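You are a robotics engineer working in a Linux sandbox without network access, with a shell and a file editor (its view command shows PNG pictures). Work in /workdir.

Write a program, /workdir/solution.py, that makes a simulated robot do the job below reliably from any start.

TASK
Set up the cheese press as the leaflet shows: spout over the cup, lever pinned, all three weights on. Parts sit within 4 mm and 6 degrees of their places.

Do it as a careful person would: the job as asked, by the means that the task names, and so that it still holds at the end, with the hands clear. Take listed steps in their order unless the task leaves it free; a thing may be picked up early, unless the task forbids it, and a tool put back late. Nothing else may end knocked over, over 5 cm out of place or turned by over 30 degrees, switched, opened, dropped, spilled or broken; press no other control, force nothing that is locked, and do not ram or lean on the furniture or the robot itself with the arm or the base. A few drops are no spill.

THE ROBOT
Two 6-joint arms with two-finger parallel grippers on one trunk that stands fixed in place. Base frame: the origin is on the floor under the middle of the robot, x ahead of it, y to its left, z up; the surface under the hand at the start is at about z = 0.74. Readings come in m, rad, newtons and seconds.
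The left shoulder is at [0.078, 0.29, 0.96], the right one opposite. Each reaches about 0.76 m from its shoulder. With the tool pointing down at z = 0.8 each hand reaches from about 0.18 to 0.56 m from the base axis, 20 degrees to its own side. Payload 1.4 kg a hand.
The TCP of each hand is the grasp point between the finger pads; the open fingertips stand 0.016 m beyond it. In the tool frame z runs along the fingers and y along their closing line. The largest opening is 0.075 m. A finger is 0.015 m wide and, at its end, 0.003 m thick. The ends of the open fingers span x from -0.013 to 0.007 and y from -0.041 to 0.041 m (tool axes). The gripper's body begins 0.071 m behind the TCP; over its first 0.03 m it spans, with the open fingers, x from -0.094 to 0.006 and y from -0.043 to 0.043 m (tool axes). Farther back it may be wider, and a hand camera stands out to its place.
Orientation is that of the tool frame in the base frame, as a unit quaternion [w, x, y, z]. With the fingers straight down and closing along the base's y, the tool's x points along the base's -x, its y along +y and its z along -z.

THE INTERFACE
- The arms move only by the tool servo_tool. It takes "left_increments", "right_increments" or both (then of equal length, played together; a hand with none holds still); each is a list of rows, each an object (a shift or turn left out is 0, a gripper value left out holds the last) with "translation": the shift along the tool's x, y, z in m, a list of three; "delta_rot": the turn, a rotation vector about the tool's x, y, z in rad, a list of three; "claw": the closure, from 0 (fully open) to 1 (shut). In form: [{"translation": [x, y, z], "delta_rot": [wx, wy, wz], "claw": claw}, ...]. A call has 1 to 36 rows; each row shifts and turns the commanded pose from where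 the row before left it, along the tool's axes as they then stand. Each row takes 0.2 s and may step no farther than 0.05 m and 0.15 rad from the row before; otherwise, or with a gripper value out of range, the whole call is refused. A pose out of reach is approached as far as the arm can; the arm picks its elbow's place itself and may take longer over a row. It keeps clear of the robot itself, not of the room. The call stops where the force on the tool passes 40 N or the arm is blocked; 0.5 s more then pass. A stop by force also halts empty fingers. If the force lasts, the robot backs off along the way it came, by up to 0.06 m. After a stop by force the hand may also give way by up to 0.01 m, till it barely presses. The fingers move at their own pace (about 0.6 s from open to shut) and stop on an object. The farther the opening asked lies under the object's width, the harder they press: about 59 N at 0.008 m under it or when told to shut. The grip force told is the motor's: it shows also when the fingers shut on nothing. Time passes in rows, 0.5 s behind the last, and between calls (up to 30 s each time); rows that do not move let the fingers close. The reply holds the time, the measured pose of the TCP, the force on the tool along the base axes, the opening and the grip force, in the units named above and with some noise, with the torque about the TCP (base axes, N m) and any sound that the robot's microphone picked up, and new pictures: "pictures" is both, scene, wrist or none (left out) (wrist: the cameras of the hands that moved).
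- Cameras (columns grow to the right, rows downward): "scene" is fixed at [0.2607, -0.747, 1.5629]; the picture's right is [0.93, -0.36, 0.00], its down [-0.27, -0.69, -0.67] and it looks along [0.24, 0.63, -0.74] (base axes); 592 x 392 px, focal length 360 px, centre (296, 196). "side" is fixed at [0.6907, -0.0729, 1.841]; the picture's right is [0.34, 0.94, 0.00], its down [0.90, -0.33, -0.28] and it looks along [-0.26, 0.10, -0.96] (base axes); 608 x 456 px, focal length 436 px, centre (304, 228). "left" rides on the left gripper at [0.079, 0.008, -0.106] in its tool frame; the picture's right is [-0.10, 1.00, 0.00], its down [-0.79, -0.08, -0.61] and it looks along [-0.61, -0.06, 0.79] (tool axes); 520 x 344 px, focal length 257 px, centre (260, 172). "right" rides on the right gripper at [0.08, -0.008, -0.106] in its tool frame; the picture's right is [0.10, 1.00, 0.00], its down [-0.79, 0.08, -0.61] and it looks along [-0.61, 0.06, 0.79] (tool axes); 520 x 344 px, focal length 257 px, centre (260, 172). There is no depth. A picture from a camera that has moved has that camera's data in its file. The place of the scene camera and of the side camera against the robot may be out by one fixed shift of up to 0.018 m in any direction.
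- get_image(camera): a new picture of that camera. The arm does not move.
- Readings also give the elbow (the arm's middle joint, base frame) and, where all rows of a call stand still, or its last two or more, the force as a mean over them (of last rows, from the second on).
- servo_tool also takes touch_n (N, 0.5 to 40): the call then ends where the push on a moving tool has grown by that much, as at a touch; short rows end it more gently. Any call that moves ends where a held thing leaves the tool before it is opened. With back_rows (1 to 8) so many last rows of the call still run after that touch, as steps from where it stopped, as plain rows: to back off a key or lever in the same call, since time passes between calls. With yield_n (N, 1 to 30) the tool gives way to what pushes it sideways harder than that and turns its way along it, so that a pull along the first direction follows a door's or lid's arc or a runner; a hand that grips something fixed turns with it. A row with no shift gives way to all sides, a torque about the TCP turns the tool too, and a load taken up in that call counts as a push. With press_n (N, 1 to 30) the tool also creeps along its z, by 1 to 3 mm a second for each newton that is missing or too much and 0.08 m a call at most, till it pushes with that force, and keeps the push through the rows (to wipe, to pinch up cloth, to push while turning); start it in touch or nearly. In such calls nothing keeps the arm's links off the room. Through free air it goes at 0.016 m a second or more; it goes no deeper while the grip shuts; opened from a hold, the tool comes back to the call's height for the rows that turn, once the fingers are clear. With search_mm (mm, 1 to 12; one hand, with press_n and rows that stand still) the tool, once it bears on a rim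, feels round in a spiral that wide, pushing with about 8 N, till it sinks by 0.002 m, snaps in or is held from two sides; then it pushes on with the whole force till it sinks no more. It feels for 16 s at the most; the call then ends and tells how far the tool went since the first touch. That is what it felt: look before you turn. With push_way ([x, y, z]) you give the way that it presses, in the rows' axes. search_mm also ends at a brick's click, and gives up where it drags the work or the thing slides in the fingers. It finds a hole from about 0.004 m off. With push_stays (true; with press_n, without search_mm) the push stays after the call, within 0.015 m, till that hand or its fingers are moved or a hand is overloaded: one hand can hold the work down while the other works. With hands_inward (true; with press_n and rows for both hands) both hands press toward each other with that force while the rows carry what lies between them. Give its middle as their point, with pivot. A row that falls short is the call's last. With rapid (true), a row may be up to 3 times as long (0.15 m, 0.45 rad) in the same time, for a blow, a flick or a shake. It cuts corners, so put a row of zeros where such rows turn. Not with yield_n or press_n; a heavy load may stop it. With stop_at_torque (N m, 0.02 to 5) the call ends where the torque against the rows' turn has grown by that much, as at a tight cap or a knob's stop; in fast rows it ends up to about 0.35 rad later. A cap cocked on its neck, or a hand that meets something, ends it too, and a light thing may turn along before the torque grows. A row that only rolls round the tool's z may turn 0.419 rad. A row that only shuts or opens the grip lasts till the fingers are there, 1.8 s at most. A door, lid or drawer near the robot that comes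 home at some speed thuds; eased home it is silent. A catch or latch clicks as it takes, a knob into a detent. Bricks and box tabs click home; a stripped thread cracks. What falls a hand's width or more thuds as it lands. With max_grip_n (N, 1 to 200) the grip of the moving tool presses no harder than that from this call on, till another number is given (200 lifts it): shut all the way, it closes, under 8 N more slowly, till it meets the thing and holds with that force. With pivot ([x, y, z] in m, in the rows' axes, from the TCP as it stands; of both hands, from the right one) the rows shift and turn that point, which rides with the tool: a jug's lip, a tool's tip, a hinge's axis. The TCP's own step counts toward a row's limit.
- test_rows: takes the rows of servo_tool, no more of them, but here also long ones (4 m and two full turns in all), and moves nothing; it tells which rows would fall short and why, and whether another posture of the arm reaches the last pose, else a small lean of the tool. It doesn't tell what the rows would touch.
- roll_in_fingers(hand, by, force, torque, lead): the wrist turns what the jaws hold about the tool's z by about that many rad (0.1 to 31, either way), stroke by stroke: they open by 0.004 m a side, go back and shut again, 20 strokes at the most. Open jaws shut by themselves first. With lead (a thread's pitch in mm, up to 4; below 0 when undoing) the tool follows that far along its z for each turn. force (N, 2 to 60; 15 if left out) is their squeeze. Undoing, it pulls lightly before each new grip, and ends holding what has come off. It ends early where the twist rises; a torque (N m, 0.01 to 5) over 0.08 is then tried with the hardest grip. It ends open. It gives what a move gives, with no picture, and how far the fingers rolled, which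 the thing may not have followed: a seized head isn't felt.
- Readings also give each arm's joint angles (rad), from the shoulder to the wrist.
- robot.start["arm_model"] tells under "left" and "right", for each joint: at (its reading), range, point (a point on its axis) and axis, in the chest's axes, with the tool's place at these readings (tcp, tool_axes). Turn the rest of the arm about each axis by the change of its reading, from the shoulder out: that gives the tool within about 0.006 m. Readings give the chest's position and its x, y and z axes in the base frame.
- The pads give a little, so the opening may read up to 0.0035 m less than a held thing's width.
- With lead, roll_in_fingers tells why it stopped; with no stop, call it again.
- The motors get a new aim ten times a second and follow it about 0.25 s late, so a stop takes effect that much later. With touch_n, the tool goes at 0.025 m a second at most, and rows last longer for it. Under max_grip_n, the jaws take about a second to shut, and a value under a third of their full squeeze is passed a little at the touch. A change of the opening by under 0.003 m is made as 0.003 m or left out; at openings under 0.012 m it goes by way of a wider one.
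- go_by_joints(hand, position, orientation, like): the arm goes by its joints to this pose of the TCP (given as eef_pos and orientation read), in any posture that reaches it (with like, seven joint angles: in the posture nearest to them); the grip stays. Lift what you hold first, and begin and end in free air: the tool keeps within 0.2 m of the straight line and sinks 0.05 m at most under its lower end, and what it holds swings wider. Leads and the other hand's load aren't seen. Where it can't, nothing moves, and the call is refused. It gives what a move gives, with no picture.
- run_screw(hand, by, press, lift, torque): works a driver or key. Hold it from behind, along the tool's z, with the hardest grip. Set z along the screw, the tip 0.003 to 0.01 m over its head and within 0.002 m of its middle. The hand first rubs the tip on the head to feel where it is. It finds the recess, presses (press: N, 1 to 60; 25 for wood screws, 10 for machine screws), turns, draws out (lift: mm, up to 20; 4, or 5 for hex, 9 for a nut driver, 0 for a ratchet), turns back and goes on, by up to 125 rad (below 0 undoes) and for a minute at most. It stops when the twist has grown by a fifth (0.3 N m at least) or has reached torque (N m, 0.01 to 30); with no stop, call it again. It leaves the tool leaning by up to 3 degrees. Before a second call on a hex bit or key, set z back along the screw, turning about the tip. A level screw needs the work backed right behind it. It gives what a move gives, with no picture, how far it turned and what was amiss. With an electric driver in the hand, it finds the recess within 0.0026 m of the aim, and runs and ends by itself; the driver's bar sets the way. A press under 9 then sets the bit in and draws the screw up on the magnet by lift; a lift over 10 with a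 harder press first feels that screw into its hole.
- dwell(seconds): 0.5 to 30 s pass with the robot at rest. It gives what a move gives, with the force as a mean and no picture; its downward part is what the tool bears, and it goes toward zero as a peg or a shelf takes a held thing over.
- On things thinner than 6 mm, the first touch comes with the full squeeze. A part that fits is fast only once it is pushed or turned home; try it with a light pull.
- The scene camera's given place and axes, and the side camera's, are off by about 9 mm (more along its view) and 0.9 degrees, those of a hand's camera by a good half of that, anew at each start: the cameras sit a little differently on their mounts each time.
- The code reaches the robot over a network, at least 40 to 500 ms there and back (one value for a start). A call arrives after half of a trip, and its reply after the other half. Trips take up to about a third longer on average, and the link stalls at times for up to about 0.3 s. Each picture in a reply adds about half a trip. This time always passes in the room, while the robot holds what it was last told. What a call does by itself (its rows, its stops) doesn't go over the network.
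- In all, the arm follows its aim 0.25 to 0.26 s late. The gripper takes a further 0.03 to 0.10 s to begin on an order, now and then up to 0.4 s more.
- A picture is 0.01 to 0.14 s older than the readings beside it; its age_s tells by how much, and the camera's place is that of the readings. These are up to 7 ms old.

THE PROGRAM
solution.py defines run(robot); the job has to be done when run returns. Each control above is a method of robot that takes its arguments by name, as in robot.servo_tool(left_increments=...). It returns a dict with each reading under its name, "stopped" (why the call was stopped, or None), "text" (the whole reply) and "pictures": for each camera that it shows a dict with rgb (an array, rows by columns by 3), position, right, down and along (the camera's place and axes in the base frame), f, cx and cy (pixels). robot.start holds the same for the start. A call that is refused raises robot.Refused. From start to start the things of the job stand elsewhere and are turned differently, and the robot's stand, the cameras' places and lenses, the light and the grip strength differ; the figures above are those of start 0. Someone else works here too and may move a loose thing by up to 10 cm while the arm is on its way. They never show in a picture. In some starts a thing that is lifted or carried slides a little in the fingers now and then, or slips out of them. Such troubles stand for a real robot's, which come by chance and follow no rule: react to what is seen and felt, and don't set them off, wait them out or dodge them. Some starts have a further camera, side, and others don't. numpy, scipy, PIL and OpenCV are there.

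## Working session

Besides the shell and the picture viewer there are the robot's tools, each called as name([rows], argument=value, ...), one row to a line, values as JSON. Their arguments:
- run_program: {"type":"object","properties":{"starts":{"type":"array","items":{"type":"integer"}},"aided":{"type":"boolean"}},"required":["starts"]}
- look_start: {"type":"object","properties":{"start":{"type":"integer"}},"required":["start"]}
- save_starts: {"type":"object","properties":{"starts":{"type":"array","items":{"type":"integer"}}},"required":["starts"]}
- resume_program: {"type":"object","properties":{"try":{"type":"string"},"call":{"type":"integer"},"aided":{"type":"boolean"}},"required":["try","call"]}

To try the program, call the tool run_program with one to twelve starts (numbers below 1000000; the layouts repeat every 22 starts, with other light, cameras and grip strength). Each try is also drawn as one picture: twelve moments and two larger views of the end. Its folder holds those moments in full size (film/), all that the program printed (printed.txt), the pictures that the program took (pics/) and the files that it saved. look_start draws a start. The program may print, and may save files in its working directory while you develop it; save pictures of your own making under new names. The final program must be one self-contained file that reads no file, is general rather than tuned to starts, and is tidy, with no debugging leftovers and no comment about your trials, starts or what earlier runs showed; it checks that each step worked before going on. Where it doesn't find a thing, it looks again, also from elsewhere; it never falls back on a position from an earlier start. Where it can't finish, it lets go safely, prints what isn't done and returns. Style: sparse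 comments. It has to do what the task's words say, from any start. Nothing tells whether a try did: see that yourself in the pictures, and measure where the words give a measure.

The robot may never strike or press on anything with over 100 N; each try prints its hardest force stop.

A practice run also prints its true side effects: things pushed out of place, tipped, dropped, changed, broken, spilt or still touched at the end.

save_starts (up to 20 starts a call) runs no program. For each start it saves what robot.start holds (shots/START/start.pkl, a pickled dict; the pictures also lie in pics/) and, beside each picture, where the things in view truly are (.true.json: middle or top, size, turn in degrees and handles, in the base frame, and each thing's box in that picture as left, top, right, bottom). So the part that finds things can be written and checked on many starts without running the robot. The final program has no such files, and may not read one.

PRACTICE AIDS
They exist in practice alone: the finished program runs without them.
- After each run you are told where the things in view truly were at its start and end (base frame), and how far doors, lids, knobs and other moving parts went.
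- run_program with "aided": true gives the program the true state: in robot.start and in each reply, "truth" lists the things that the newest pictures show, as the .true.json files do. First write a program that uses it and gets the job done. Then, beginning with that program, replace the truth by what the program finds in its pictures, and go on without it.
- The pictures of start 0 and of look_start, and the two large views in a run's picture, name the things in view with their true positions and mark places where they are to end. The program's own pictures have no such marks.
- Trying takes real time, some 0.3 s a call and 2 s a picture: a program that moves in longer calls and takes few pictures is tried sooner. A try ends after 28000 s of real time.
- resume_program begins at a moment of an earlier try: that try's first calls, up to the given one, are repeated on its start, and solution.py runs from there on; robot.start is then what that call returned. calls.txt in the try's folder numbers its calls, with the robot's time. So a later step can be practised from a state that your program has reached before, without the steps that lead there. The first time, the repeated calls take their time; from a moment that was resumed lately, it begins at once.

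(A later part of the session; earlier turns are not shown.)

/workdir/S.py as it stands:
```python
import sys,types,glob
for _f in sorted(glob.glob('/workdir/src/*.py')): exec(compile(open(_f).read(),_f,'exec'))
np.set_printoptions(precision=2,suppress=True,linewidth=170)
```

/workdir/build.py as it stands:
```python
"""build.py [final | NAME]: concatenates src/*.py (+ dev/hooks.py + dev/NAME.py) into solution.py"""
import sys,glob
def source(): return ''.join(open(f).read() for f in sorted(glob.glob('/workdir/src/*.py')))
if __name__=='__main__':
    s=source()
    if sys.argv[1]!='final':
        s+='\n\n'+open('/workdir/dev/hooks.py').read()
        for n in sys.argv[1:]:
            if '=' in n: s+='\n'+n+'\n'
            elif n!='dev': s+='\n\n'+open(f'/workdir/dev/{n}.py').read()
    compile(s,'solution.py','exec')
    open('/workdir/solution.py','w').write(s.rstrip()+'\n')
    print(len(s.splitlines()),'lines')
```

```bash
cd /workdir && export OMP_NUM_THREADS=1 OPENBLAS_NUM_THREADS=1 && (timeout 400 python t_mock.py 13 0 5 > /tmp/m1.txt 2>&1 & timeout 400 python t_mock.py 15 16 20 21 > /tmp/m2.txt 2>&1; wait); cat /tmp/m1.txt /tmp/m2.txt
```

```text
L13 921s cpu 47 left [] | ASIDE plunger | ASIDE lever
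L0 625s cpu 39 left [] | 
L5 652s cpu 38 left [] | 
L15 764s cpu 36 left [] | ASIDE spindle
L16 734s cpu 35 left [] | 
L20 705s cpu 32 left [] | 
L21 677s cpu 39 left [] | 
```

```bash
cd /workdir && rm -rf /tmp/src_023 && cp -r src /tmp/src_023 && python build.py dev LIMIT=2200 && wc solution.py
```

```text
2898 lines
  2898  18150 144691 solution.py
```

run_program(starts=[209,210,211,212,213,214,215,216,217,218], aided=false)

```text
start 209: the program ran to its end; ended at 908 s after 496 calls; force stops 0; side effects: none; picture: runs/023_start209/film.png
truly, at the start (base frame, m): cheese press base middle [0.51, 0.056, 0.844], turned -88.0 degrees; whey cup middle [0.333, 0.171, 0.757], turned -97.0 degrees; drip pan middle [0.407, 0.429, 0.75], turned -25.0 degrees; curd mold middle [0.58, 0.382, 0.77], turned -78.0 degrees; follower middle [0.314, -0.07, 0.757], turned -91.0 degrees; guide post middle [0.553, -0.134, 0.831], turned 159.0 degrees; cross bar middle [0.417, -0.403, 0.749], turned 94.0 degrees; plunger middle [0.44, -0.194, 0.78], turned -130.0 degrees; press lever middle [0.495, -0.264, 0.75], turned -93.0 degrees; pivot pin middle [0.494, 0.257, 0.749], turned 172.0 degrees; weight spindle middle [0.799, -0.27, 0.78], turned 72.0 degrees; iron weight middle [0.353, -0.178, 0.748], turned 17.0 degrees; iron weight middle [0.311, -0.271, 0.748], turned -77.0 degrees; iron weight middle [0.312, -0.376, 0.748], turned 162.0 degrees
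truly, at the end (base frame, m): cheese press base middle [0.51, 0.056, 0.844], turned -88.0 degrees; whey cup middle [0.428, 0.052, 0.763], turned -85.0 degrees; drip pan middle [0.522, 0.055, 0.798], turned -88.0 degrees; curd mold middle [0.543, 0.056, 0.822], turned -106.0 degrees; follower middle [0.544, 0.057, 0.847], turned -56.0 degrees; guide post middle [0.545, -0.033, 0.857], turned -88.0 degrees; cross bar middle [0.542, 0.057, 0.889], turned -88.0 degrees; plunger middle [0.541, 0.057, 0.903], turned -88.0 degrees; press lever middle [0.544, 0.003, 0.925], turned -88.0 degrees; pivot pin middle [0.53, 0.147, 0.928], turned -88.0 degrees; weight spindle middle [0.55, -0.143, 0.954], turned 90.0 degrees; iron weight middle [0.55, -0.142, 0.958], turned -48.0 degrees; iron weight middle [0.55, -0.143, 0.942], turned 23.0 degrees; iron weight middle [0.55, -0.143, 0.973], turned 126.0 degrees
The press is set up.

start 210: the program ran to its end; ended at 1192 s after 537 calls; force stops 0; side effects: none; picture: runs/023_start210/film.png
truly, at the start (base frame, m): cheese press base middle [0.553, 0.128, 0.844], turned -95.0 degrees; whey cup middle [0.368, 0.245, 0.757], turned 172.0 degrees; drip pan middle [0.317, 0.376, 0.75], turned -179.0 degrees; curd mold middle [0.505, 0.398, 0.77], turned 125.0 degrees; follower middle [0.36, 0.047, 0.757], turned 2.0 degrees; guide post middle [0.568, -0.063, 0.831], turned -4.0 degrees; cross bar middle [0.398, -0.21, 0.749], turned 82.0 degrees; plunger middle [0.651, -0.128, 0.78], turned -141.0 degrees; press lever middle [0.496, -0.24, 0.75], turned -95.0 degrees; pivot pin middle [0.318, 0.143, 0.749], turned -34.0 degrees; weight spindle middle [0.642, -0.277, 0.78], turned -55.0 degrees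; iron weight middle [0.342, -0.417, 0.748], turned 54.0 degrees; iron weight middle [0.631, -0.406, 0.748], turned -57.0 degrees; iron weight middle [0.314, -0.179, 0.748], turned -1.0 degrees
truly, at the end (base frame, m): cheese press base middle [0.553, 0.128, 0.844], turned -95.0 degrees; whey cup middle [0.472, 0.137, 0.763], turned 177.0 degrees; drip pan middle [0.563, 0.128, 0.798], turned -95.0 degrees; curd mold middle [0.584, 0.126, 0.822], turned 99.0 degrees; follower middle [0.585, 0.126, 0.847], turned 15.0 degrees; guide post middle [0.577, 0.036, 0.857], turned 85.0 degrees; cross bar middle [0.584, 0.126, 0.889], turned 85.0 degrees; plunger middle [0.584, 0.126, 0.903], turned -95.0 degrees; press lever middle [0.58, 0.071, 0.925], turned -95.0 degrees; pivot pin middle [0.583, 0.216, 0.928], turned -95.0 degrees; weight spindle middle [0.568, -0.074, 0.954], turned -56.0 degrees; iron weight middle [0.569, -0.073, 0.958], turned 34.0 degrees; iron weight middle [0.569, -0.074, 0.942], turned -4.0 degrees; iron weight middle [0.569, -0.074, 0.973], turned -54.0 degrees
The press is set up.

start 211: the program ran to its end; ended at 1473 s after 720 calls; force stops 0; side effects: none; picture: runs/023_start211/film.png
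truly, at the start (base frame, m): cheese press base middle [0.605, -0.01, 0.844], turned -90.0 degrees; whey cup middle [0.573, 0.202, 0.757], turned -26.0 degrees; drip pan middle [0.492, 0.368, 0.75], turned 158.0 degrees; curd mold middle [0.718, 0.38, 0.77], turned 125.0 degrees; follower middle [0.413, -0.177, 0.757], turned -150.0 degrees; guide post middle [0.686, -0.452, 0.831], turned 61.0 degrees; cross bar middle [0.53, -0.306, 0.749], turned -90.0 degrees; plunger middle [0.77, -0.028, 0.78], turned 29.0 degrees; press lever middle [0.585, -0.369, 0.75], turned -92.0 degrees; pivot pin middle [0.422, -0.035, 0.749], turned 99.0 degrees; weight spindle middle [0.756, -0.223, 0.78], turned 85.0 degrees; iron weight middle [0.435, 0.114, 0.748], turned -35.0 degrees; iron weight middle [0.396, -0.364, 0.748], turned -84.0 degrees; iron weight middle [0.447, -0.5, 0.748], turned -146.0 degrees
truly, at the end (base frame, m): cheese press base middle [0.605, -0.01, 0.844], turned -90.0 degrees; whey cup middle [0.524, -0.01, 0.763], turned -9.0 degrees; drip pan middle [0.617, -0.01, 0.798], turned -91.0 degrees; curd mold middle [0.638, -0.009, 0.822], turned 93.0 degrees; follower middle [0.638, -0.008, 0.847], turned -167.0 degrees; guide post middle [0.636, -0.1, 0.857], turned 90.0 degrees; cross bar middle [0.637, -0.01, 0.889], turned 90.0 degrees; plunger middle [0.637, -0.01, 0.903], turned -90.0 degrees; press lever middle [0.637, -0.065, 0.925], turned -90.0 degrees; pivot pin middle [0.627, 0.08, 0.928], turned -90.0 degrees; weight spindle middle [0.637, -0.211, 0.954], turned 40.0 degrees; iron weight middle [0.638, -0.211, 0.942], turned -78.0 degrees; iron weight middle [0.638, -0.211, 0.958], turned -104.0 degrees; iron weight middle [0.637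, -0.212, 0.973], turned -100.0 degrees
The press is set up.

start 212: the program ran to its end; ended at 994 s after 530 calls; force stops 0; side effects: none; picture: runs/023_start212/film.png
truly, at the start (base frame, m): cheese press base middle [0.503, -0.029, 0.844], turned -93.0 degrees; whey cup middle [0.319, 0.102, 0.757], turned 65.0 degrees; drip pan middle [0.498, 0.253, 0.75], turned -27.0 degrees; curd mold middle [0.677, 0.227, 0.77], turned 44.0 degrees; follower middle [0.327, -0.163, 0.757], turned -101.0 degrees; guide post middle [0.551, -0.222, 0.831], turned 170.0 degrees; cross bar middle [0.439, -0.396, 0.749], turned -90.0 degrees; plunger middle [0.665, -0.443, 0.78], turned 164.0 degrees; press lever middle [0.494, -0.372, 0.75], turned -92.0 degrees; pivot pin middle [0.321, -0.042, 0.749], turned -4.0 degrees; weight spindle middle [0.651, -0.22, 0.78], turned 81.0 degrees; iron weight middle [0.306, -0.288, 0.748], turned -85.0 degrees; iron weight middle [0.324, -0.403, 0.748], turned -33.0 degrees; iron weight middle [0.393, -0.581, 0.748], turned 61.0 degrees
truly, at the end (base frame, m): cheese press base middle [0.503, -0.029, 0.844], turned -93.0 degrees; whey cup middle [0.421, -0.027, 0.763], turned 90.0 degrees; drip pan middle [0.515, -0.028, 0.798], turned -94.0 degrees; curd mold middle [0.535, -0.031, 0.822], turned 25.0 degrees; follower middle [0.536, -0.031, 0.847], turned -72.0 degrees; guide post middle [0.53, -0.121, 0.857], turned -92.0 degrees; cross bar middle [0.534, -0.031, 0.889], turned 87.0 degrees; plunger middle [0.534, -0.03, 0.903], turned -93.0 degrees; press lever middle [0.532, -0.086, 0.925], turned -92.0 degrees; pivot pin middle [0.529, 0.06, 0.928], turned -93.0 degrees; weight spindle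 middle [0.526, -0.231, 0.954], turned 37.0 degrees; iron weight middle [0.527, -0.231, 0.942], turned 23.0 degrees; iron weight middle [0.527, -0.231, 0.958], turned -68.0 degrees; iron weight middle [0.527, -0.232, 0.973], turned 88.0 degrees
The press is set up.

start 213: the program ran to its end; ended at 1090 s after 623 calls; force stops 0; side effects: none; picture: runs/023_start213/film.png
truly, at the start (base frame, m): cheese press base middle [0.559, 0.139, 0.844], turned -88.0 degrees; whey cup middle [0.421, 0.359, 0.757], turned 5.0 degrees; drip pan middle [0.495, 0.552, 0.75], turned 132.0 degrees; curd mold middle [0.688, 0.356, 0.77], turned -18.0 degrees; follower middle [0.363, 0.109, 0.757], turned 117.0 degrees; guide post middle [0.743, -0.177, 0.831], turned 39.0 degrees; cross bar middle [0.434, -0.298, 0.749], turned -101.0 degrees; plunger middle [0.598, -0.059, 0.78], turned 99.0 degrees; press lever middle [0.543, -0.191, 0.75], turned -92.0 degrees; pivot pin middle [0.386, 0.284, 0.749], turned 70.0 degrees; weight spindle middle [0.714, -0.038, 0.78], turned -69.0 degrees; iron weight middle [0.381, -0.09, 0.748], turned -158.0 degrees; iron weight middle [0.471, -0.121, 0.748], turned 37.0 degrees; iron weight middle [0.338, -0.297, 0.748], turned -77.0 degrees
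truly, at the end (base frame, m): cheese press base middle [0.559, 0.139, 0.844], turned -88.0 degrees; whey cup middle [0.478, 0.135, 0.763], turned -5.0 degrees; drip pan middle [0.569, 0.14, 0.798], turned -88.0 degrees; curd mold middle [0.59, 0.139, 0.822], turned -29.0 degrees; follower middle [0.591, 0.139, 0.847], turned 145.0 degrees; guide post middle [0.593, 0.05, 0.857], turned 92.0 degrees; cross bar middle [0.59, 0.14, 0.889], turned -88.0 degrees; plunger middle [0.59, 0.14, 0.903], turned 92.0 degrees; press lever middle [0.592, 0.084, 0.925], turned -88.0 degrees; pivot pin middle [0.576, 0.229, 0.928], turned -88.0 degrees; weight spindle middle [0.597, -0.061, 0.954], turned -90.0 degrees; iron weight middle [0.598, -0.06, 0.942], turned 18.0 degrees; iron weight middle [0.597, -0.061, 0.958], turned 20.0 degrees; iron weight middle [0.598, -0.063, 0.973], turned -126.0 degrees
The press is set up.

start 214: the program ran to its end; ended at 1085 s after 641 calls; force stops 0; side effects: none; picture: runs/023_start214/film.png
truly, at the start (base frame, m): cheese press base middle [0.612, 0.001, 0.844], turned -97.0 degrees; whey cup middle [0.408, 0.108, 0.757], turned -105.0 degrees; drip pan middle [0.478, 0.267, 0.75], turned -58.0 degrees; curd mold middle [0.698, 0.279, 0.77], turned 0.0 degrees; follower middle [0.409, -0.057, 0.757], turned 24.0 degrees; guide post middle [0.542, -0.434, 0.776], turned -180.0 degrees; cross bar middle [0.532, -0.42, 0.749], turned -89.0 degrees; plunger middle [0.64, -0.224, 0.78], turned -138.0 degrees; press lever middle [0.583, -0.391, 0.75], turned -90.0 degrees; pivot pin middle [0.554, 0.146, 0.749], turned -92.0 degrees; weight spindle middle [0.453, -0.449, 0.77], turned -54.0 degrees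; iron weight middle [0.451, -0.201, 0.748], turned -169.0 degrees; iron weight middle [0.408, -0.283, 0.748], turned -103.0 degrees; iron weight middle [0.427, -0.376, 0.748], turned -80.0 degrees
truly, at the end (base frame, m): cheese press base middle [0.612, 0.001, 0.844], turned -97.0 degrees; whey cup middle [0.532, 0.012, 0.763], turned -134.0 degrees; drip pan middle [0.624, -0.001, 0.798], turned -97.0 degrees; curd mold middle [0.642, -0.004, 0.822], turned -42.0 degrees; follower middle [0.644, -0.004, 0.847], turned 20.0 degrees; guide post middle [0.632, -0.092, 0.857], turned -97.0 degrees; cross bar middle [0.643, -0.002, 0.889], turned 83.0 degrees; plunger middle [0.643, -0.002, 0.903], turned -97.0 degrees; press lever middle [0.637, -0.058, 0.925], turned -97.0 degrees; pivot pin middle [0.645, 0.087, 0.928], turned -97.0 degrees; weight spindle middle [0.62, -0.203, 0.954], turned -45.0 degrees; iron weight middle [0.621, -0.203, 0.942], turned -140.0 degrees; iron weight middle [0.621, -0.204, 0.958], turned -124.0 degrees; iron weight middle [0.62, -0.203, 0.973], turned -88.0 degrees
The press is set up.

start 215: the program ran to its end; ended at 1057 s after 554 calls; force stops 0; side effects: none; picture: runs/023_start215/film.png
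truly, at the start (base frame, m): cheese press base middle [0.479, 0.087, 0.844], turned -93.0 degrees; whey cup middle [0.657, 0.247, 0.757], turned -122.0 degrees; drip pan middle [0.387, 0.391, 0.75], turned -126.0 degrees; curd mold middle [0.64, 0.36, 0.77], turned -7.0 degrees; follower middle [0.296, 0.127, 0.757], turned 97.0 degrees; guide post middle [0.659, 0.016, 0.831], turned 20.0 degrees; cross bar middle [0.421, -0.22, 0.749], turned -98.0 degrees; plunger middle [0.402, -0.37, 0.78], turned 82.0 degrees; press lever middle [0.497, -0.233, 0.75], turned -92.0 degrees; pivot pin middle [0.319, 0.262, 0.749], turned -74.0 degrees; weight spindle middle [0.768, -0.151, 0.78], turned -55.0 degrees; iron weight middle [0.419, -0.484, 0.748], turned 100.0 degrees; iron weight middle [0.317, -0.225, 0.748], turned -70.0 degrees; iron weight middle [0.312, -0.364, 0.748], turned -53.0 degrees
truly, at the end (base frame, m): cheese press base middle [0.483, 0.172, 0.844], turned -93.0 degrees; whey cup middle [0.402, 0.175, 0.763], turned -112.0 degrees; drip pan middle [0.493, 0.17, 0.798], turned -93.0 degrees; curd mold middle [0.512, 0.171, 0.822], turned -18.0 degrees; follower middle [0.513, 0.172, 0.847], turned 108.0 degrees; guide post middle [0.509, 0.08, 0.857], turned 87.0 degrees; cross bar middle [0.514, 0.17, 0.889], turned -93.0 degrees; plunger middle [0.514, 0.17, 0.903], turned 86.0 degrees; press lever middle [0.511, 0.115, 0.925], turned -93.0 degrees; pivot pin middle [0.51, 0.261, 0.928], turned -94.0 degrees; weight spindle middle [0.503, -0.03, 0.954], turned -40.0 degrees; iron weight middle [0.503, -0.032, 0.973], turned 176.0 degrees; iron weight middle [0.504, -0.03, 0.942], turned -62.0 degrees; iron weight middle [0.502, -0.031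, 0.958], turned -72.0 degrees
The press is set up.

start 216: the program ran to its end; ended at 1129 s after 573 calls; force stops 0; side effects: none; picture: runs/023_start216/film.png
truly, at the start (base frame, m): cheese press base middle [0.554, 0.144, 0.844], turned -95.0 degrees; whey cup middle [0.356, 0.258, 0.757], turned -65.0 degrees; drip pan middle [0.372, 0.503, 0.75], turned -100.0 degrees; curd mold middle [0.576, 0.494, 0.77], turned -137.0 degrees; follower middle [0.359, 0.046, 0.757], turned -105.0 degrees; guide post middle [0.445, -0.092, 0.776], turned 0.0 degrees; cross bar middle [0.438, -0.188, 0.749], turned -93.0 degrees; plunger middle [0.664, -0.106, 0.78], turned 143.0 degrees; press lever middle [0.49, -0.182, 0.75], turned -90.0 degrees; pivot pin middle [0.338, 0.153, 0.749], turned 0.0 degrees; weight spindle middle [0.443, -0.367, 0.78], turned -104.0 degrees; iron weight middle [0.325, -0.085, 0.748], turned -62.0 degrees; iron weight middle [0.354, -0.163, 0.748], turned -3.0 degrees; iron weight middle [0.33, -0.322, 0.748], turned 172.0 degrees
truly, at the end (base frame, m): cheese press base middle [0.554, 0.144, 0.844], turned -95.0 degrees; whey cup middle [0.474, 0.15, 0.763], turned -58.0 degrees; drip pan middle [0.565, 0.144, 0.798], turned -95.0 degrees; curd mold middle [0.587, 0.142, 0.822], turned -172.0 degrees; follower middle [0.587, 0.143, 0.847], turned -61.0 degrees; guide post middle [0.578, 0.051, 0.857], turned 85.0 degrees; cross bar middle [0.585, 0.142, 0.889], turned -95.0 degrees; plunger middle [0.585, 0.142, 0.903], turned 85.0 degrees; press lever middle [0.581, 0.086, 0.925], turned -95.0 degrees; pivot pin middle [0.584, 0.232, 0.928], turned -95.0 degrees; weight spindle middle [0.57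, -0.059, 0.954], turned -74.0 degrees; iron weight middle [0.569, -0.059, 0.958], turned -111.0 degrees; iron weight middle [0.57, -0.059, 0.973], turned -36.0 degrees; iron weight middle [0.57, -0.058, 0.942], turned 151.0 degrees
The press is set up.

start 217: the program ran to its end; ended at 959 s after 529 calls; force stops 0; side effects: none; picture: runs/023_start217/film.png
truly, at the start (base frame, m): cheese press base middle [0.444, -0.04, 0.844], turned -90.0 degrees; whey cup middle [0.274, 0.053, 0.757], turned -58.0 degrees; drip pan middle [0.334, 0.294, 0.75], turned 171.0 degrees; curd mold middle [0.526, 0.334, 0.77], turned 116.0 degrees; follower middle [0.244, -0.105, 0.757], turned -151.0 degrees; guide post middle [0.529, -0.219, 0.831], turned -45.0 degrees; cross bar middle [0.371, -0.397, 0.749], turned -89.0 degrees; plunger middle [0.583, -0.368, 0.78], turned -39.0 degrees; press lever middle [0.426, -0.362, 0.75], turned -90.0 degrees; pivot pin middle [0.426, 0.152, 0.749], turned 95.0 degrees; weight spindle middle [0.642, -0.529, 0.78], turned 103.0 degrees; iron weight middle [0.284, -0.244, 0.748], turned -97.0 degrees; iron weight middle [0.338, -0.58, 0.748], turned 120.0 degrees; iron weight middle [0.28, -0.355, 0.748], turned 92.0 degrees
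truly, at the end (base frame, m): cheese press base middle [0.441, -0.024, 0.844], turned -93.0 degrees; whey cup middle [0.36, -0.021, 0.763], turned -120.0 degrees; drip pan middle [0.452, -0.024, 0.798], turned -93.0 degrees; curd mold middle [0.47, -0.024, 0.822], turned 70.0 degrees; follower middle [0.471, -0.024, 0.847], turned 165.0 degrees; guide post middle [0.468, -0.115, 0.857], turned 87.0 degrees; cross bar middle [0.473, -0.025, 0.889], turned 87.0 degrees; plunger middle [0.473, -0.025, 0.903], turned 87.0 degrees; press lever middle [0.47, -0.081, 0.925], turned -92.0 degrees; pivot pin middle [0.468, 0.065, 0.928], turned -93.0 degrees; weight spindle middle [0.464, -0.226, 0.954], turned 113.0 degrees; iron weight middle [0.464, -0.225, 0.942], turned -155.0 degrees; iron weight middle [0.465, -0.226, 0.973], turned 175.0 degrees; iron weight middle [0.463, -0.227, 0.958], turned -177.0 degrees
The press is set up.

start 218: the program ran to its end; ended at 1025 s after 581 calls; force stops 0; side effects: none; picture: runs/023_start218/film.png
truly, at the start (base frame, m): cheese press base middle [0.587, 0.154, 0.844], turned -98.0 degrees; whey cup middle [0.373, 0.277, 0.757], turned -88.0 degrees; drip pan middle [0.399, 0.432, 0.75], turned 145.0 degrees; curd mold middle [0.571, 0.476, 0.77], turned 110.0 degrees; follower middle [0.341, -0.029, 0.757], turned 60.0 degrees; guide post middle [0.733, -0.233, 0.831], turned 46.0 degrees; cross bar middle [0.467, -0.241, 0.749], turned -93.0 degrees; plunger middle [0.666, -0.086, 0.78], turned 74.0 degrees; press lever middle [0.533, -0.244, 0.75], turned -89.0 degrees; pivot pin middle [0.37, 0.154, 0.749], turned -41.0 degrees; weight spindle middle [0.597, -0.408, 0.78], turned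 -152.0 degrees; iron weight middle [0.466, -0.054, 0.748], turned 164.0 degrees; iron weight middle [0.371, -0.429, 0.748], turned -94.0 degrees; iron weight middle [0.382, -0.219, 0.748], turned 53.0 degrees
truly, at the end (base frame, m): cheese press base middle [0.587, 0.154, 0.844], turned -99.0 degrees; whey cup middle [0.505, 0.166, 0.763], turned -89.0 degrees; drip pan middle [0.598, 0.151, 0.798], turned -99.0 degrees; curd mold middle [0.619, 0.149, 0.822], turned 76.0 degrees; follower middle [0.62, 0.149, 0.847], turned 108.0 degrees; guide post middle [0.605, 0.06, 0.857], turned 82.0 degrees; cross bar middle [0.618, 0.15, 0.889], turned -99.0 degrees; plunger middle [0.618, 0.15, 0.903], turned 82.0 degrees; press lever middle [0.61, 0.094, 0.925], turned -99.0 degrees; pivot pin middle [0.623, 0.239, 0.928], turned -99.0 degrees; weight spindle middle [0.587, -0.05, 0.954], turned -119.0 degrees; iron weight middle [0.587, -0.051, 0.942], turned 167.0 degrees; iron weight middle [0.587, -0.05, 0.973], turned 39.0 degrees; iron weight middle [0.587, -0.05, 0.958], turned 54.0 degrees
The press is set up.
```

```bash
cd /workdir && cat lg.sh && W=500 ./lg.sh 023 2>&1 | head -120
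```

```text
#!/bin/bash
# lg.sh RUN [starts]: short story of a dev run
for d in /workdir/runs/$1_start${2:-*}; do echo "== $(basename $d)"; grep -E 'STEP|TROUBLE|FAILED|END|MISLAID|SEEK|!!|Error|REGAIN|WITHDRAW|PUT_DOWN|HAND_OVER' $d/log.txt | awk '{if($3=="STEP"){printf "\n%s@%s/%d ",$4,$1,$2}else{n=$1;$1="";$2="";gsub(/ +/," ");printf "|%s%s", n, substr($0,1,70)}}' | cut -c1-${W:-420}; echo; done
== 023_start209

cup@43/105 |45 MISLAID cup|45 TROUBLE cup: it has moved|45 SEEK cup
pan@72/175 |81 REGAIN pan False [1.7s]
mold@102/233 
follower@130/275 
post@163/319 |175 !! servo_tool {'left hand out of reach, approached as far as the arm 
bar@194/379 |204 HAND_OVER bar right
plunger@242/474 
lever@275/528 
pin@310/586 
spindle@371/684 
weight@404/743 
weight@434/796 
weight@463/839 
inspect@489/882 |496 END cpu 100 mem 305

== 023_start210

cup@43/129 
pan@66/195 
mold@90/241 
follower@118/291 
post@144/338 
bar@175/404 |185 HAND_OVER bar left
plunger@224/512 |235 PUT_DOWN plunger right
lever@274/622 |283 HAND_OVER lever right
pin@319/717 
spindle@379/835 |390 !! servo_tool {'stopped': 'stopped in row 4 (right hand): the held th|390 TROUBLE spindle: stopped in row 4 (right hand): the held thing left t|390 SEEK spindle|406 PUT_DOWN spindle right
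weight@442/989 
weight@472/1052 
weight@503/1110 
inspect@530/1161 |537 END cpu 107 mem 303

== 023_start211

plunger(aside)@42/114 
lever(aside)@101/265 |102 PUT_DOWN lever right|121 PUT_DOWN plunger left
spindle(aside)@129/332 |139 REGAIN spindle False|142 PUT_DOWN spindle right
cup@151/399 
pan@176/448 |187 PUT_DOWN pan left
mold@220/528 
follower@249/576 
post@281/632 
bar@310/686 |319 HAND_OVER bar right
plunger@364/793 
lever@395/865 |403 HAND_OVER lever right
pin@447/960 |458 PUT_DOWN pin right|469 MISLAID pin|469 TROUBLE pin: it has moved|469 SEEK pin
spindle@537/1138 
weight@569/1211 
weight@607/1278 
weight@638/1329 |645 !! servo_tool {'stopped': 'stopped in row 8 (right hand): the held th|645 TROUBLE weight 3: stopped in row 8 (right hand): the held thing left |645 SEEK weight 3|649 TROUBLE weight 3: it has moved|682 WITHDRAW weight 3 gap 5.2
inspect@716/1454 |720 END cpu 134 mem 383

== 023_start212

cup@43/103 |51 REGAIN cup False
pan@70/172 
mold@94/209 
follower@118/248 
post@146/286 
bar@175/340 
plunger@214/413 |223 PUT_DOWN plunger right
lever@261/502 |270 HAND_OVER lever right
pin@314/598 |325 !! servo_tool {'stopped': 'stopped in row 6 (right hand): the held th|325 TROUBLE pin: stopped in row 6 (right hand): the held thing left the t|325 SEEK pin|335 PUT_DOWN pin right
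spindle@408/772 
weight@437/827 
weight@467/881 
weight@496/924 
inspect@523/966 |530 END cpu 104 mem 303

== 023_start213

spindle(aside)@43/96 |54 PUT_DOWN spindle right
cup@62/150 
pan@86/188 |94 PUT_DOWN pan left
mold@128/258 
follower@157/300 
post@186/341 
bar@219/396 |229 HAND_OVER bar left
plunger@270/485 
lever@303/544 |315 HAND_OVER lever right
pin@355/630 |364 PUT_DOWN pin left
spindle@442/768 
weight@473/824 |485 HAND_OVER weight 1 left
weight@521/920 |530 PUT_DOWN weight 2 right
weight@566/997 |594 WITHDRAW weight 3 gap 9.6
inspect@619/1073 |623 END cpu 112 mem 382

== 023_start214

cup@43/107 |45 MISLAID cup|45 TROUBLE cup: it has moved|45 SEEK cup
pan@73/182 |85 REGAIN pan False [1.8s]
mold@103/227 
follower@134/268 
spindle(aside)@162/310 |171 PUT_DOWN spindle right
post@180/339 |189 PUT_DOWN post right
bar@232/422 |242 HAND_OVER bar right|283 WITHDRAW bar gap 4.9
plunger@319/553 |331 PUT_DOWN plunger right
lever@372/642 |381 HAND_OVER lever right|397 HAND_OVER lever left|411 HAND_OVER lever right
pin@453/786 
spindle@522/884 
weight@551/941 
weight@583/991 
weight@610/1028 
inspect@637/1065 |641 END cpu 115 mem 372

== 023_start215

cup@43/108 
pan@68/171 
mold@92/208 
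follower@117/248 
post@141/285 
bar@174/347 |186 HAND_OVER bar left
plunger@226/444 |237 PUT_DOWN plunger right|288 WITHDRAW plunger gap 17.2
lever@312/620 
pin@343/675 |353 PUT_DOWN pin left
spindle@430/817 
weight@460/877 
```

```bash
cd /workdir && for s in 215 216 217 218; do W=500 ./lg.sh 023 $s; done; grep -n -i "base" runs/023_start217/log.txt | head -60
```

```text
== 023_start215

cup@43/108 
pan@68/171 
mold@92/208 
follower@117/248 
post@141/285 
bar@174/347 |186 HAND_OVER bar left
plunger@226/444 |237 PUT_DOWN plunger right|288 WITHDRAW plunger gap 17.2
lever@312/620 
pin@343/675 |353 PUT_DOWN pin left
spindle@430/817 
weight@460/877 
weight@492/934 
weight@522/986 
inspect@547/1029 |554 END cpu 93 mem 296

== 023_start216

cup@43/109 
pan@67/171 |69 MISLAID pan|69 TROUBLE pan: it has moved|69 SEEK pan
mold@99/230 
follower@127/277 
post@156/324 |165 PUT_DOWN post left
bar@210/431 |219 HAND_OVER bar left
plunger@260/531 |273 PUT_DOWN plunger right
lever@313/636 |325 HAND_OVER lever right
pin@362/730 |375 PUT_DOWN pin right
spindle@448/894 
weight@484/963 
weight@513/1018 
weight@542/1066 
inspect@569/1112 |573 END cpu 105 mem 303

== 023_start217

cup@43/116 
pan@66/171 
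mold@118/263 |141 WITHDRAW mold gap 4.9
follower@162/325 
post@191/373 |202 !! servo_tool {'left hand out of reach, approached as far as the arm |203 !! servo_tool {'left hand out of reach, approached as far as the arm 
bar@225/433 
plunger@261/502 
lever@295/563 
pin@329/613 |339 PUT_DOWN pin left
spindle@408/737 
weight@439/792 
weight@469/843 
weight@496/888 
inspect@522/933 |529 END cpu 102 mem 330

== 023_start218

cup@43/98 
pan@69/155 
mold@98/197 
follower@120/229 
post@146/263 |156 !! servo_tool {'stopped': 'stopped in row 7 (right hand): the held th|156 TROUBLE post: stopped in row 7 (right hand): the held thing left the |156 SEEK post
bar@193/349 |206 HAND_OVER bar left
plunger@248/440 
lever@279/497 |288 HAND_OVER lever right
pin@325/577 
spindle@390/670 
weight@421/725 |433 HAND_OVER weight 1 left|445 PUT_DOWN weight 1 right
weight@482/838 |490 PUT_DOWN weight 2 right|508 HAND_OVER weight 2 left
weight@539/944 |547 HAND_OVER weight 3 right
inspect@578/1012 |581 END cpu 124 mem 399

3:   3    7.2   find base True [442.7 -42.2 844. ] tilt 0  0.87 
8:  11   30.0   calibrated right dq [ 0.   0.3  0.2 -0.6 -0.3  0.6] t [-2.  -1.8 -0.9] base  [2.7s]
25:  32   87.3   calibrated left dq [0.1 0.5 0.1 2.9 2.1 2.7] t [ 6.1 -7.1 -2.9] base  [1.8s]
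```

View /workdir/runs/023_start211/film.png

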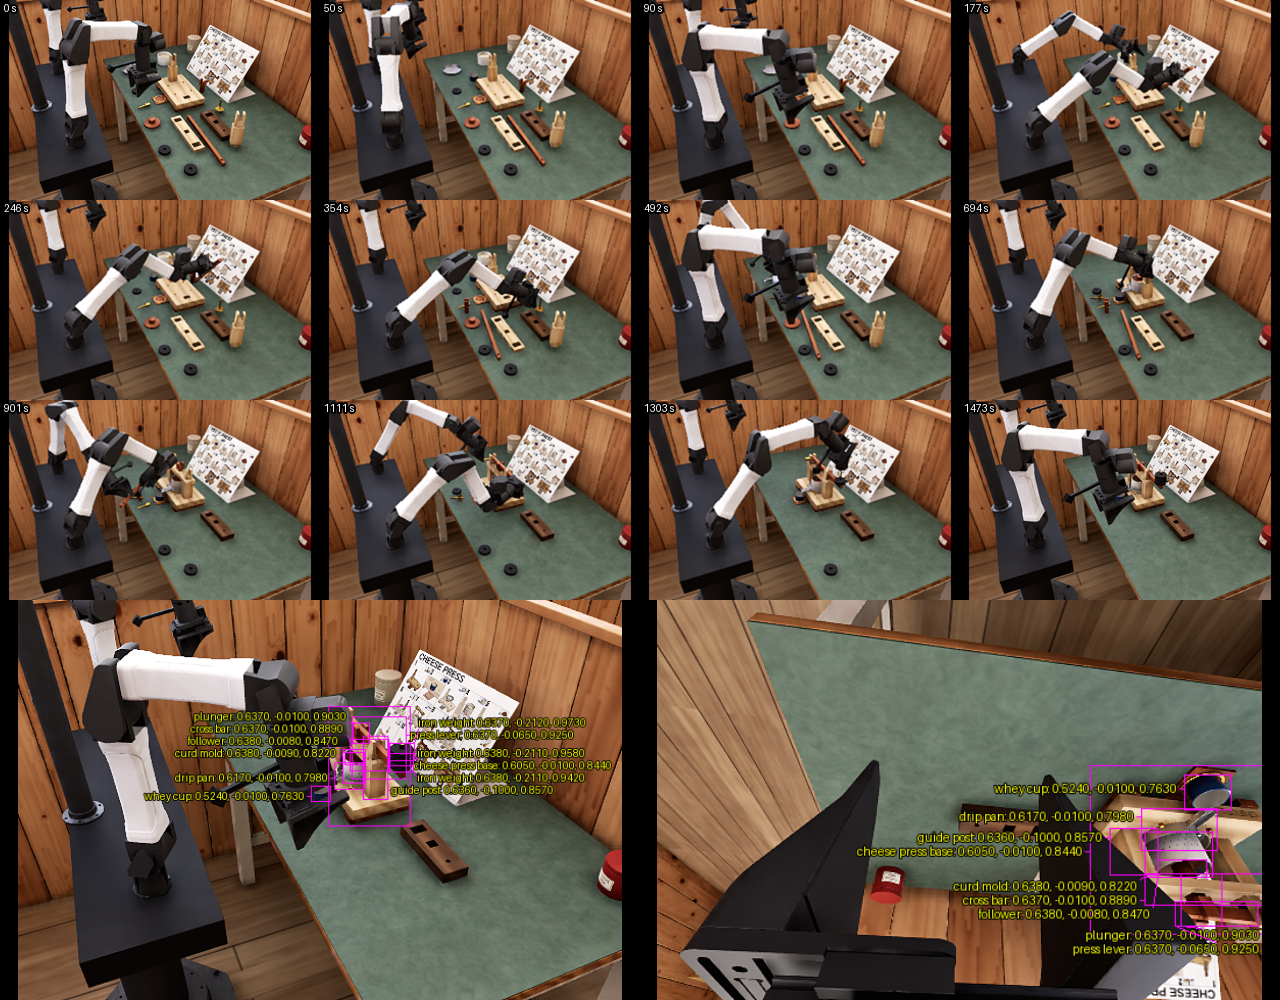

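```bash
cd /workdir && sed -n 25,150p runs/023_start217/log.txt | cut -c1-200
```

```text
  32   87.3   calibrated left dq [0.1 0.5 0.1 2.9 2.1 2.7] t [ 6.1 -7.1 -2.9] base  [1.8s]
  33   94.4     travel left (0.405 0.515 0.990) pitch 17 
  34   94.4     look l  
  35   98.7     travel left (0.517 0.176 0.997) pitch 18 
  36   98.7     look l bas:76 
  37  103.4     travel left (0.356 -0.052 1.003) pitch 24 
  38  103.4     look l bas:89 
  39  109.6     travel left (0.199 0.453 0.992) pitch 6 
  40  109.6     look l  
  41  113.3     travel left (0.449 0.362 0.986) pitch 21 
  42  113.3     look l bas:79 
  43  116.4     travel left (0.282 0.429 1.030) pitch 7 
  43  116.4   find leaflet True [723.8 -25.6 871.6] tilt 0  0.85 
  43  116.4   find bar True [ 370.2 -400.5  749. ] tilt 0  0.81 
  43  116.4   find mold True [522.  331.  769.4] tilt 0  0.80 
  43  116.4   find pan True [329.2 292.  749.6] tilt 0  0.56 
  43  116.4   find follower True [ 242.  -106.7  756.6] tilt 0  0.82 
  43  116.4   find lever True [ 424.4 -365.6  750. ] tilt 0  0.93 
  43  116.4   find rack True [ 530.  -367.4  752.5] tilt 0  0.77 
  43  116.4   find post True [ 524.8 -220.3  831. ] tilt 0  0.80 
  43  116.4   find cup True [272.7  51.7 756.8] tilt 0  0.60 
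  43  116.4   find weight 1 True [ 282.7 -245.7  747.5] tilt 0  0.95 
  43  116.4   find weight 2 True [ 278.9 -358.2  747.5] tilt 0  0.94 
  43  116.4   find weight 3 True [ 337.1 -586.5  747.5] tilt 0  0.65 
  43  116.4   find plunger True [ 579.7 -369.5  780. ] tilt 0  0.75 
  43  116.4   find spindle True [ 641.  -531.4  780. ] tilt 0  0.75 
  43  116.4   find pin True [421.4 149.2 749. ] tilt 0  0.68 
  43  116.4 STEP cup
  43  116.4   plan cup: fit cost 0.8 right (0.271 0.049 0.769) pitch 15 
  43  116.4   TAKE cup right
  44  143.8     travel right (0.266 0.036 0.821) pitch 15 
  45  143.8     look r bas:79 mol:86 pan:69 cup:57 
  46  145.9       glide r off [ 0.9  0.5 -0.3 -0.  -1.2 -0.1] lead [-1.1 -0.5 -0.1] F [-1.1 -2.4  1.3] 
  47  145.9     look r bas:79 mol:75 pan:69 cup:68 
  48  147.7       glide r off [-0.3 -0.3  0.4 -4.5  0.9  1.1] lead [-0.7 -0.5 -0.5] F [-0.4 -0.4  0.7] 
  49  150.3     grip right 0.0 -> 52.9 mm 9 N 
  50  152.4       glide r off [-0.5  0.6 -0.4  2.2 -1.6  0.8] lead [-1.1 -0.5 -0.4] F [ 0.9  0.6 -0.8] 
  51  152.4     look r bas:79 pan:61 cup:69 
  51  152.4   plan cup: fit cost 0.9 right (0.270 0.051 0.813) pitch 15 
  51  152.4   FIT cup right
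  52  157.5     travel right (0.357 -0.042 0.798) pitch 14 
  53  157.5     look r bas:80 lev:83 rac:58 pos:88 cup:56 pin:72 
  54  159.2       glide r off [-0.2  1.3  0.5  1.7 -3.2 -3.7] lead [ 0.8 -0.4  0.7] F [-0.8  0.2 -0.4] 
  55  159.2     look r bas:75 lev:80 rac:59 pos:64 cup:60 pin:78 
  56  160.9       glide r off [ 0.5  0.2  0.1  3.2 -3.1 -1.1] lead [ 0.3 -0.4  0.7] F [ 1.4  0.8 -1.1] 
  57  162.2       glide r off [ 0.3 -0.   1.1  0.8 -0.2 -1.9] lead [ 0.2 -0.4  0.1] F [ 0.5 -0.1  0.9] 
  58  163.5       glide r off [ 0.1 -0.2  1.7 -0.5  0.9 -2.2] lead [ 0.4 -0.5 -0.7] F [-1.2  0.4  2.4] 
  58  163.5     slide True gap -0.3 off [ 0.1 -0.2  0.  -0.5  0.9 -2.2] F [-1.2  0.4  2.4] 
  59  164.6       shove F [array([-0.9, -1.1,  3.3])] 
  60  165.7       press (1.5,) gap -0.8 off [ 0.3 -0.2 -0.  -1.9 -0.5  4.4] F [-0.4 -0.3  2.7] 
  61  166.8       glide r off [ 0.4  0.3  0.7  1.1 -1.7  0.7] lead [ 0.8 -0.4  0.7] F [-0.1  0.2 -0.6] 
  62  166.8     look r bas:73 lev:78 pos:60 cup:55 pin:79 
  62  166.8     enter True gap -0.6 off [ 0.6 -0.2  0.   0.2  5.1  3.7] F [-0.1  0.2 -0.6] 
  63  168.5       glide r off [ 0.6  0.6  0.7  1.1 -1.2  0. ] lead [ 0.8 -0.4  0.7] F [ 0.8 -0.4 -1. ] 
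  64  169.8     grip right 75.0 -> 75.0 mm 0 N 
  65  171.5       glide r off [ 0.3 -0.4  0.4  5.2 -1.3  0.4] lead [ 0.8 -0.2  0.6] F [ 0.6 -0.5 -0.4] 
  66  171.5     look r bas:75 lev:86 rac:61 pos:71 cup:61 pin:68 
  66  171.5   misfit cup 0.7 mm 0.6 0.0 deg 
  66  171.5   misfit cup 0.7 mm 0.6 0.0 deg 
  66  171.5   misfit cup 0.7 mm 0.6 0.0 deg 
  66  171.5 DONE cup
  66  171.5 STEP pan
  66  171.5   plan pan: fit cost 2.8 left (0.380 0.299 0.760) pitch 45 
  67  177.8     travel right (0.290 -0.441 1.032) pitch 11 
  67  177.8   TAKE pan left
  68  182.9     travel left (0.381 0.300 0.815) pitch 45 
  69  182.9     look l bas:73 mol:87 pan:60 fol:73 cup:74 pin:77 
  70  185.0       glide l off [-1.2  1.  -0.5  0.3  0.4  3.8] lead [ 0.5 -0.9  0.4] F [-0.6  0.7  1. ] 
  71  185.0     look l bas:69 mol:93 pan:60 fol:79 cup:75 pin:78 
  72  186.8       glide l off [-0.8  1.3 -0.4  4.7 -1.9 -2.1] lead [ 1.  -1.4  0.4] F [-1.2 -0.9  0.8] 
  73  187.9       glide l off [ 0.1 -0.1 -0.1 -0.2  1.4  0.4] lead [ 0.9 -1.3  0.5] F [-0.7 -0.4  0.6] 
  74  189.2     grip left 0.0 -> 3.7 mm 50 N 
  75  191.3       glide l off [ 0.9 -0.8  0.6 -1.6  2.1 -2.5] lead [ 0.6 -0.9  0.4] F [-1.8 -0.9 -1.2] 
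  76  191.3     look l bas:86 mol:87 pan:67 pin:76 
  76  191.3   plan pan: fit cost 2.3 left (0.380 0.297 0.806) pitch 45 
  76  191.3   FIT pan left
  78  201.9     travel left (0.436 0.006 0.833) pitch 44 
  79  201.9     look l bas:73 mol:83 pan:67 pin:95 
  80  203.7       glide l off [-2.5 -3.4  1.5 -1.6 -2.2 -6.2] lead [3.7 2.8 0.7] F [-2.5  1.2 -0.8] 
  81  204.8       glide l off [-1.1 -4.2  1.5 -8.1 -4.5 -9.2] lead [ 4.6  5.7 -0.4] F [-1.8 -2.7  0.6] 
  82  204.8     look l bas:72 mol:88 pan:63 pin:91 
  83  206.4       glide l off [  1.2  -6.2   3.  -13.7 -11.8 -13.9] lead [ 3.6 10.1 -2.9] F [-0.7 -3.1  1.2] 
  84  207.4       glide l off [  1.9  -5.4   1.8 -13.1 -12.6 -14.7] lead [ 2.2 14.  -4.4] F [-2.6 -3.1  1.1] 
  85  208.6       glide l off [  2.1  -3.7   1.3 -13.   -9.   -8.5] lead [ 0.5 16.  -5.8] F [-1.  -4.4 -0.2] 
  86  209.6       glide l off [ 1.6 -2.6  0.7 -5.3 -3.1  4.5] lead [-0.6 16.  -6.6] F [-0.9 -3.6  0.2] 
  87  210.8       glide l off [ 1.7 -2.1  1.6 -3.7 -4.8 -3.3] lead [-0.9 16.  -7.6] F [ 2.3 -9.  -1.1] 
  88  212.5       glide l off [ 1.7 -1.1  3.7  4.9 -6.9  9.9] lead [-1.5 16.  -9.4] F [-0.5 -3.   2.7] 
  89  213.6       glide l off [ 2.1 -1.   5.   4.4 -8.8  7.1] lead [ -2.3  16.  -11. ] F [-0.3 -3.4  2. ] 
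  90  214.9       shove F [array([ 0.4, -5. ,  2.5])] 
  91  216.4       press (np.float64(2.0), False) gap 6.3 off [  2.6  -0.9  -0.3   1.9 -12.    5.2] F [ 1.1 -5.3  1.8] 
  92  224.1       shove F [array([-0.2, -2. ,  1.4])] 
  93  225.4       press (np.float64(2.0), True) gap -2.7 off [-1.7  9.9  2.8 45.8 19.5 -3.5] F [-2.1 -1.9  3. ] 
  93  225.4     slide True gap -2.7 off [-1.7  9.9  2.8 45.8 19.5 -3.5] F [-2.1 -1.9  3. ] 
  94  226.7       shove F [array([-3. , -0.1,  5.9])] 
  95  227.9       press (1.5,) gap -3.3 off [-1.3  9.9  2.7 47.1 15.2  3.6] F [-1.9 -3.2  3.6] 
  96  229.2       glide l off [ 0.8  0.5  1.4  4.5 -4.3 -2.3] lead [ 4.6  5.7 -0.4] F [-2.  -2.3 -0.7] 
  97  229.2     look l bas:66 mol:83 pan:58 cup:81 pin:97 
  97  229.2     enter True gap 0.1 off [-1.  -2.3  0.9 11.2 11.4 63.4] F [-2.  -2.3 -0.7] 
  98  231.1       glide l off [-0.4  0.7  1.2  4.   4.2  0.2] lead [ 4.6  5.7 -0.4] F [-1.2 -1.1 -1.5] 
  99  232.5     grip left 35.7 -> 35.0 mm 0 N 
 100  234.4       glide l off [ 3.3  7.3 -0.4  6.7 -2.6 13.4] lead [ 2.1  0.8 -0.1] F [-0.6 -0.1  0.3] 
 101  234.4     look l bas:72 lea:99 mol:84 pan:66 pin:80 
 101  234.4   misfit pan 1.9 mm 0.4 4.8 deg 
 101  234.4   misfit pan 1.9 mm 0.4 4.8 deg 
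 101  234.4   misfit pan 1.9 mm 0.4 4.8 deg 
 101  234.4 DONE pan
 101  234.4   misfit pan 1.9 mm 0.4 4.8 deg 
 101  234.4   plan pan: fit cost 2.7 right (0.445 -0.086 0.811) pitch 0 
 102  241.6     travel left (0.282 0.430 1.028) pitch 7 
 102  241.6   TAKE pan right
 103  246.7     travel right (0.446 -0.087 0.864) pitch 1 
 104  246.7     look r bas:88 lea:94 bar:88 pan:71 lev:84 pos:58 
 105  248.6       glide r off [ 0.1 -1.2 -0.1 -0.9  1.8 -0.6] lead [-0.4  0.5  0. ] F [ 0.   0.6 -0.1] 
 106  248.6     look r bas:84 lea:96 bar:91 pan:72 lev:83 pos:77 
 107  250.4       glide r off [-1.   0.4 -2.3 -1.8  2.5  1.2] lead [0.1 0.5 1.7] F [3.8 1.8 0.6] 
 108  251.4       glide r off [-0.9  0.4 -0.9 -1.4  1.9  1.5] lead [-0.1  1.   1.2] F [ 0.9  0.  -0.6] 
 109  254.2     grip right 0.0 -> 3.5 mm 31 N 
 109  254.2   misfit pan 1.8 mm 0.3 4.7 deg 
 110  255.5       glide r off [1.4 1.8 0.6 8.  0.6 6.2] lead [-0.4 -1.6  0.3] F [ 1.1  1.  -0.9] 
 111  256.6       glide r off [ 0.4  1.1  0.3  3.5 -5.6  1.2] lead [-0.8 -2.2  0.1] F [ 1.7  1.3 -0.8] 
 112  256.6     look r bas:78 lea:95 pan:74 lev:90 rac:68 pos:68 
 112  256.6   misfit pan 2.7 mm 1.2 4.4 deg 
 113  258.5       glide r off [ -0.   -0.9   0.1 -11.5   0.4  -5.5] lead [-0.7 -1.5  0.1] F [-4.6 -4.1  0. ] 
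 114  258.5     look r bas:79 lea:94 pan:68 lev:89 rac:67 pos:63 
 115  260.0       glide r off [ 0.2  0.  -0.5  1.2 -2.4  0.2] lead [-0.7 -1.5  0.1] F [0.9 0.7 1.6] 
 116  261.3     grip right 35.5 -> 35.4 mm 0 N 
```

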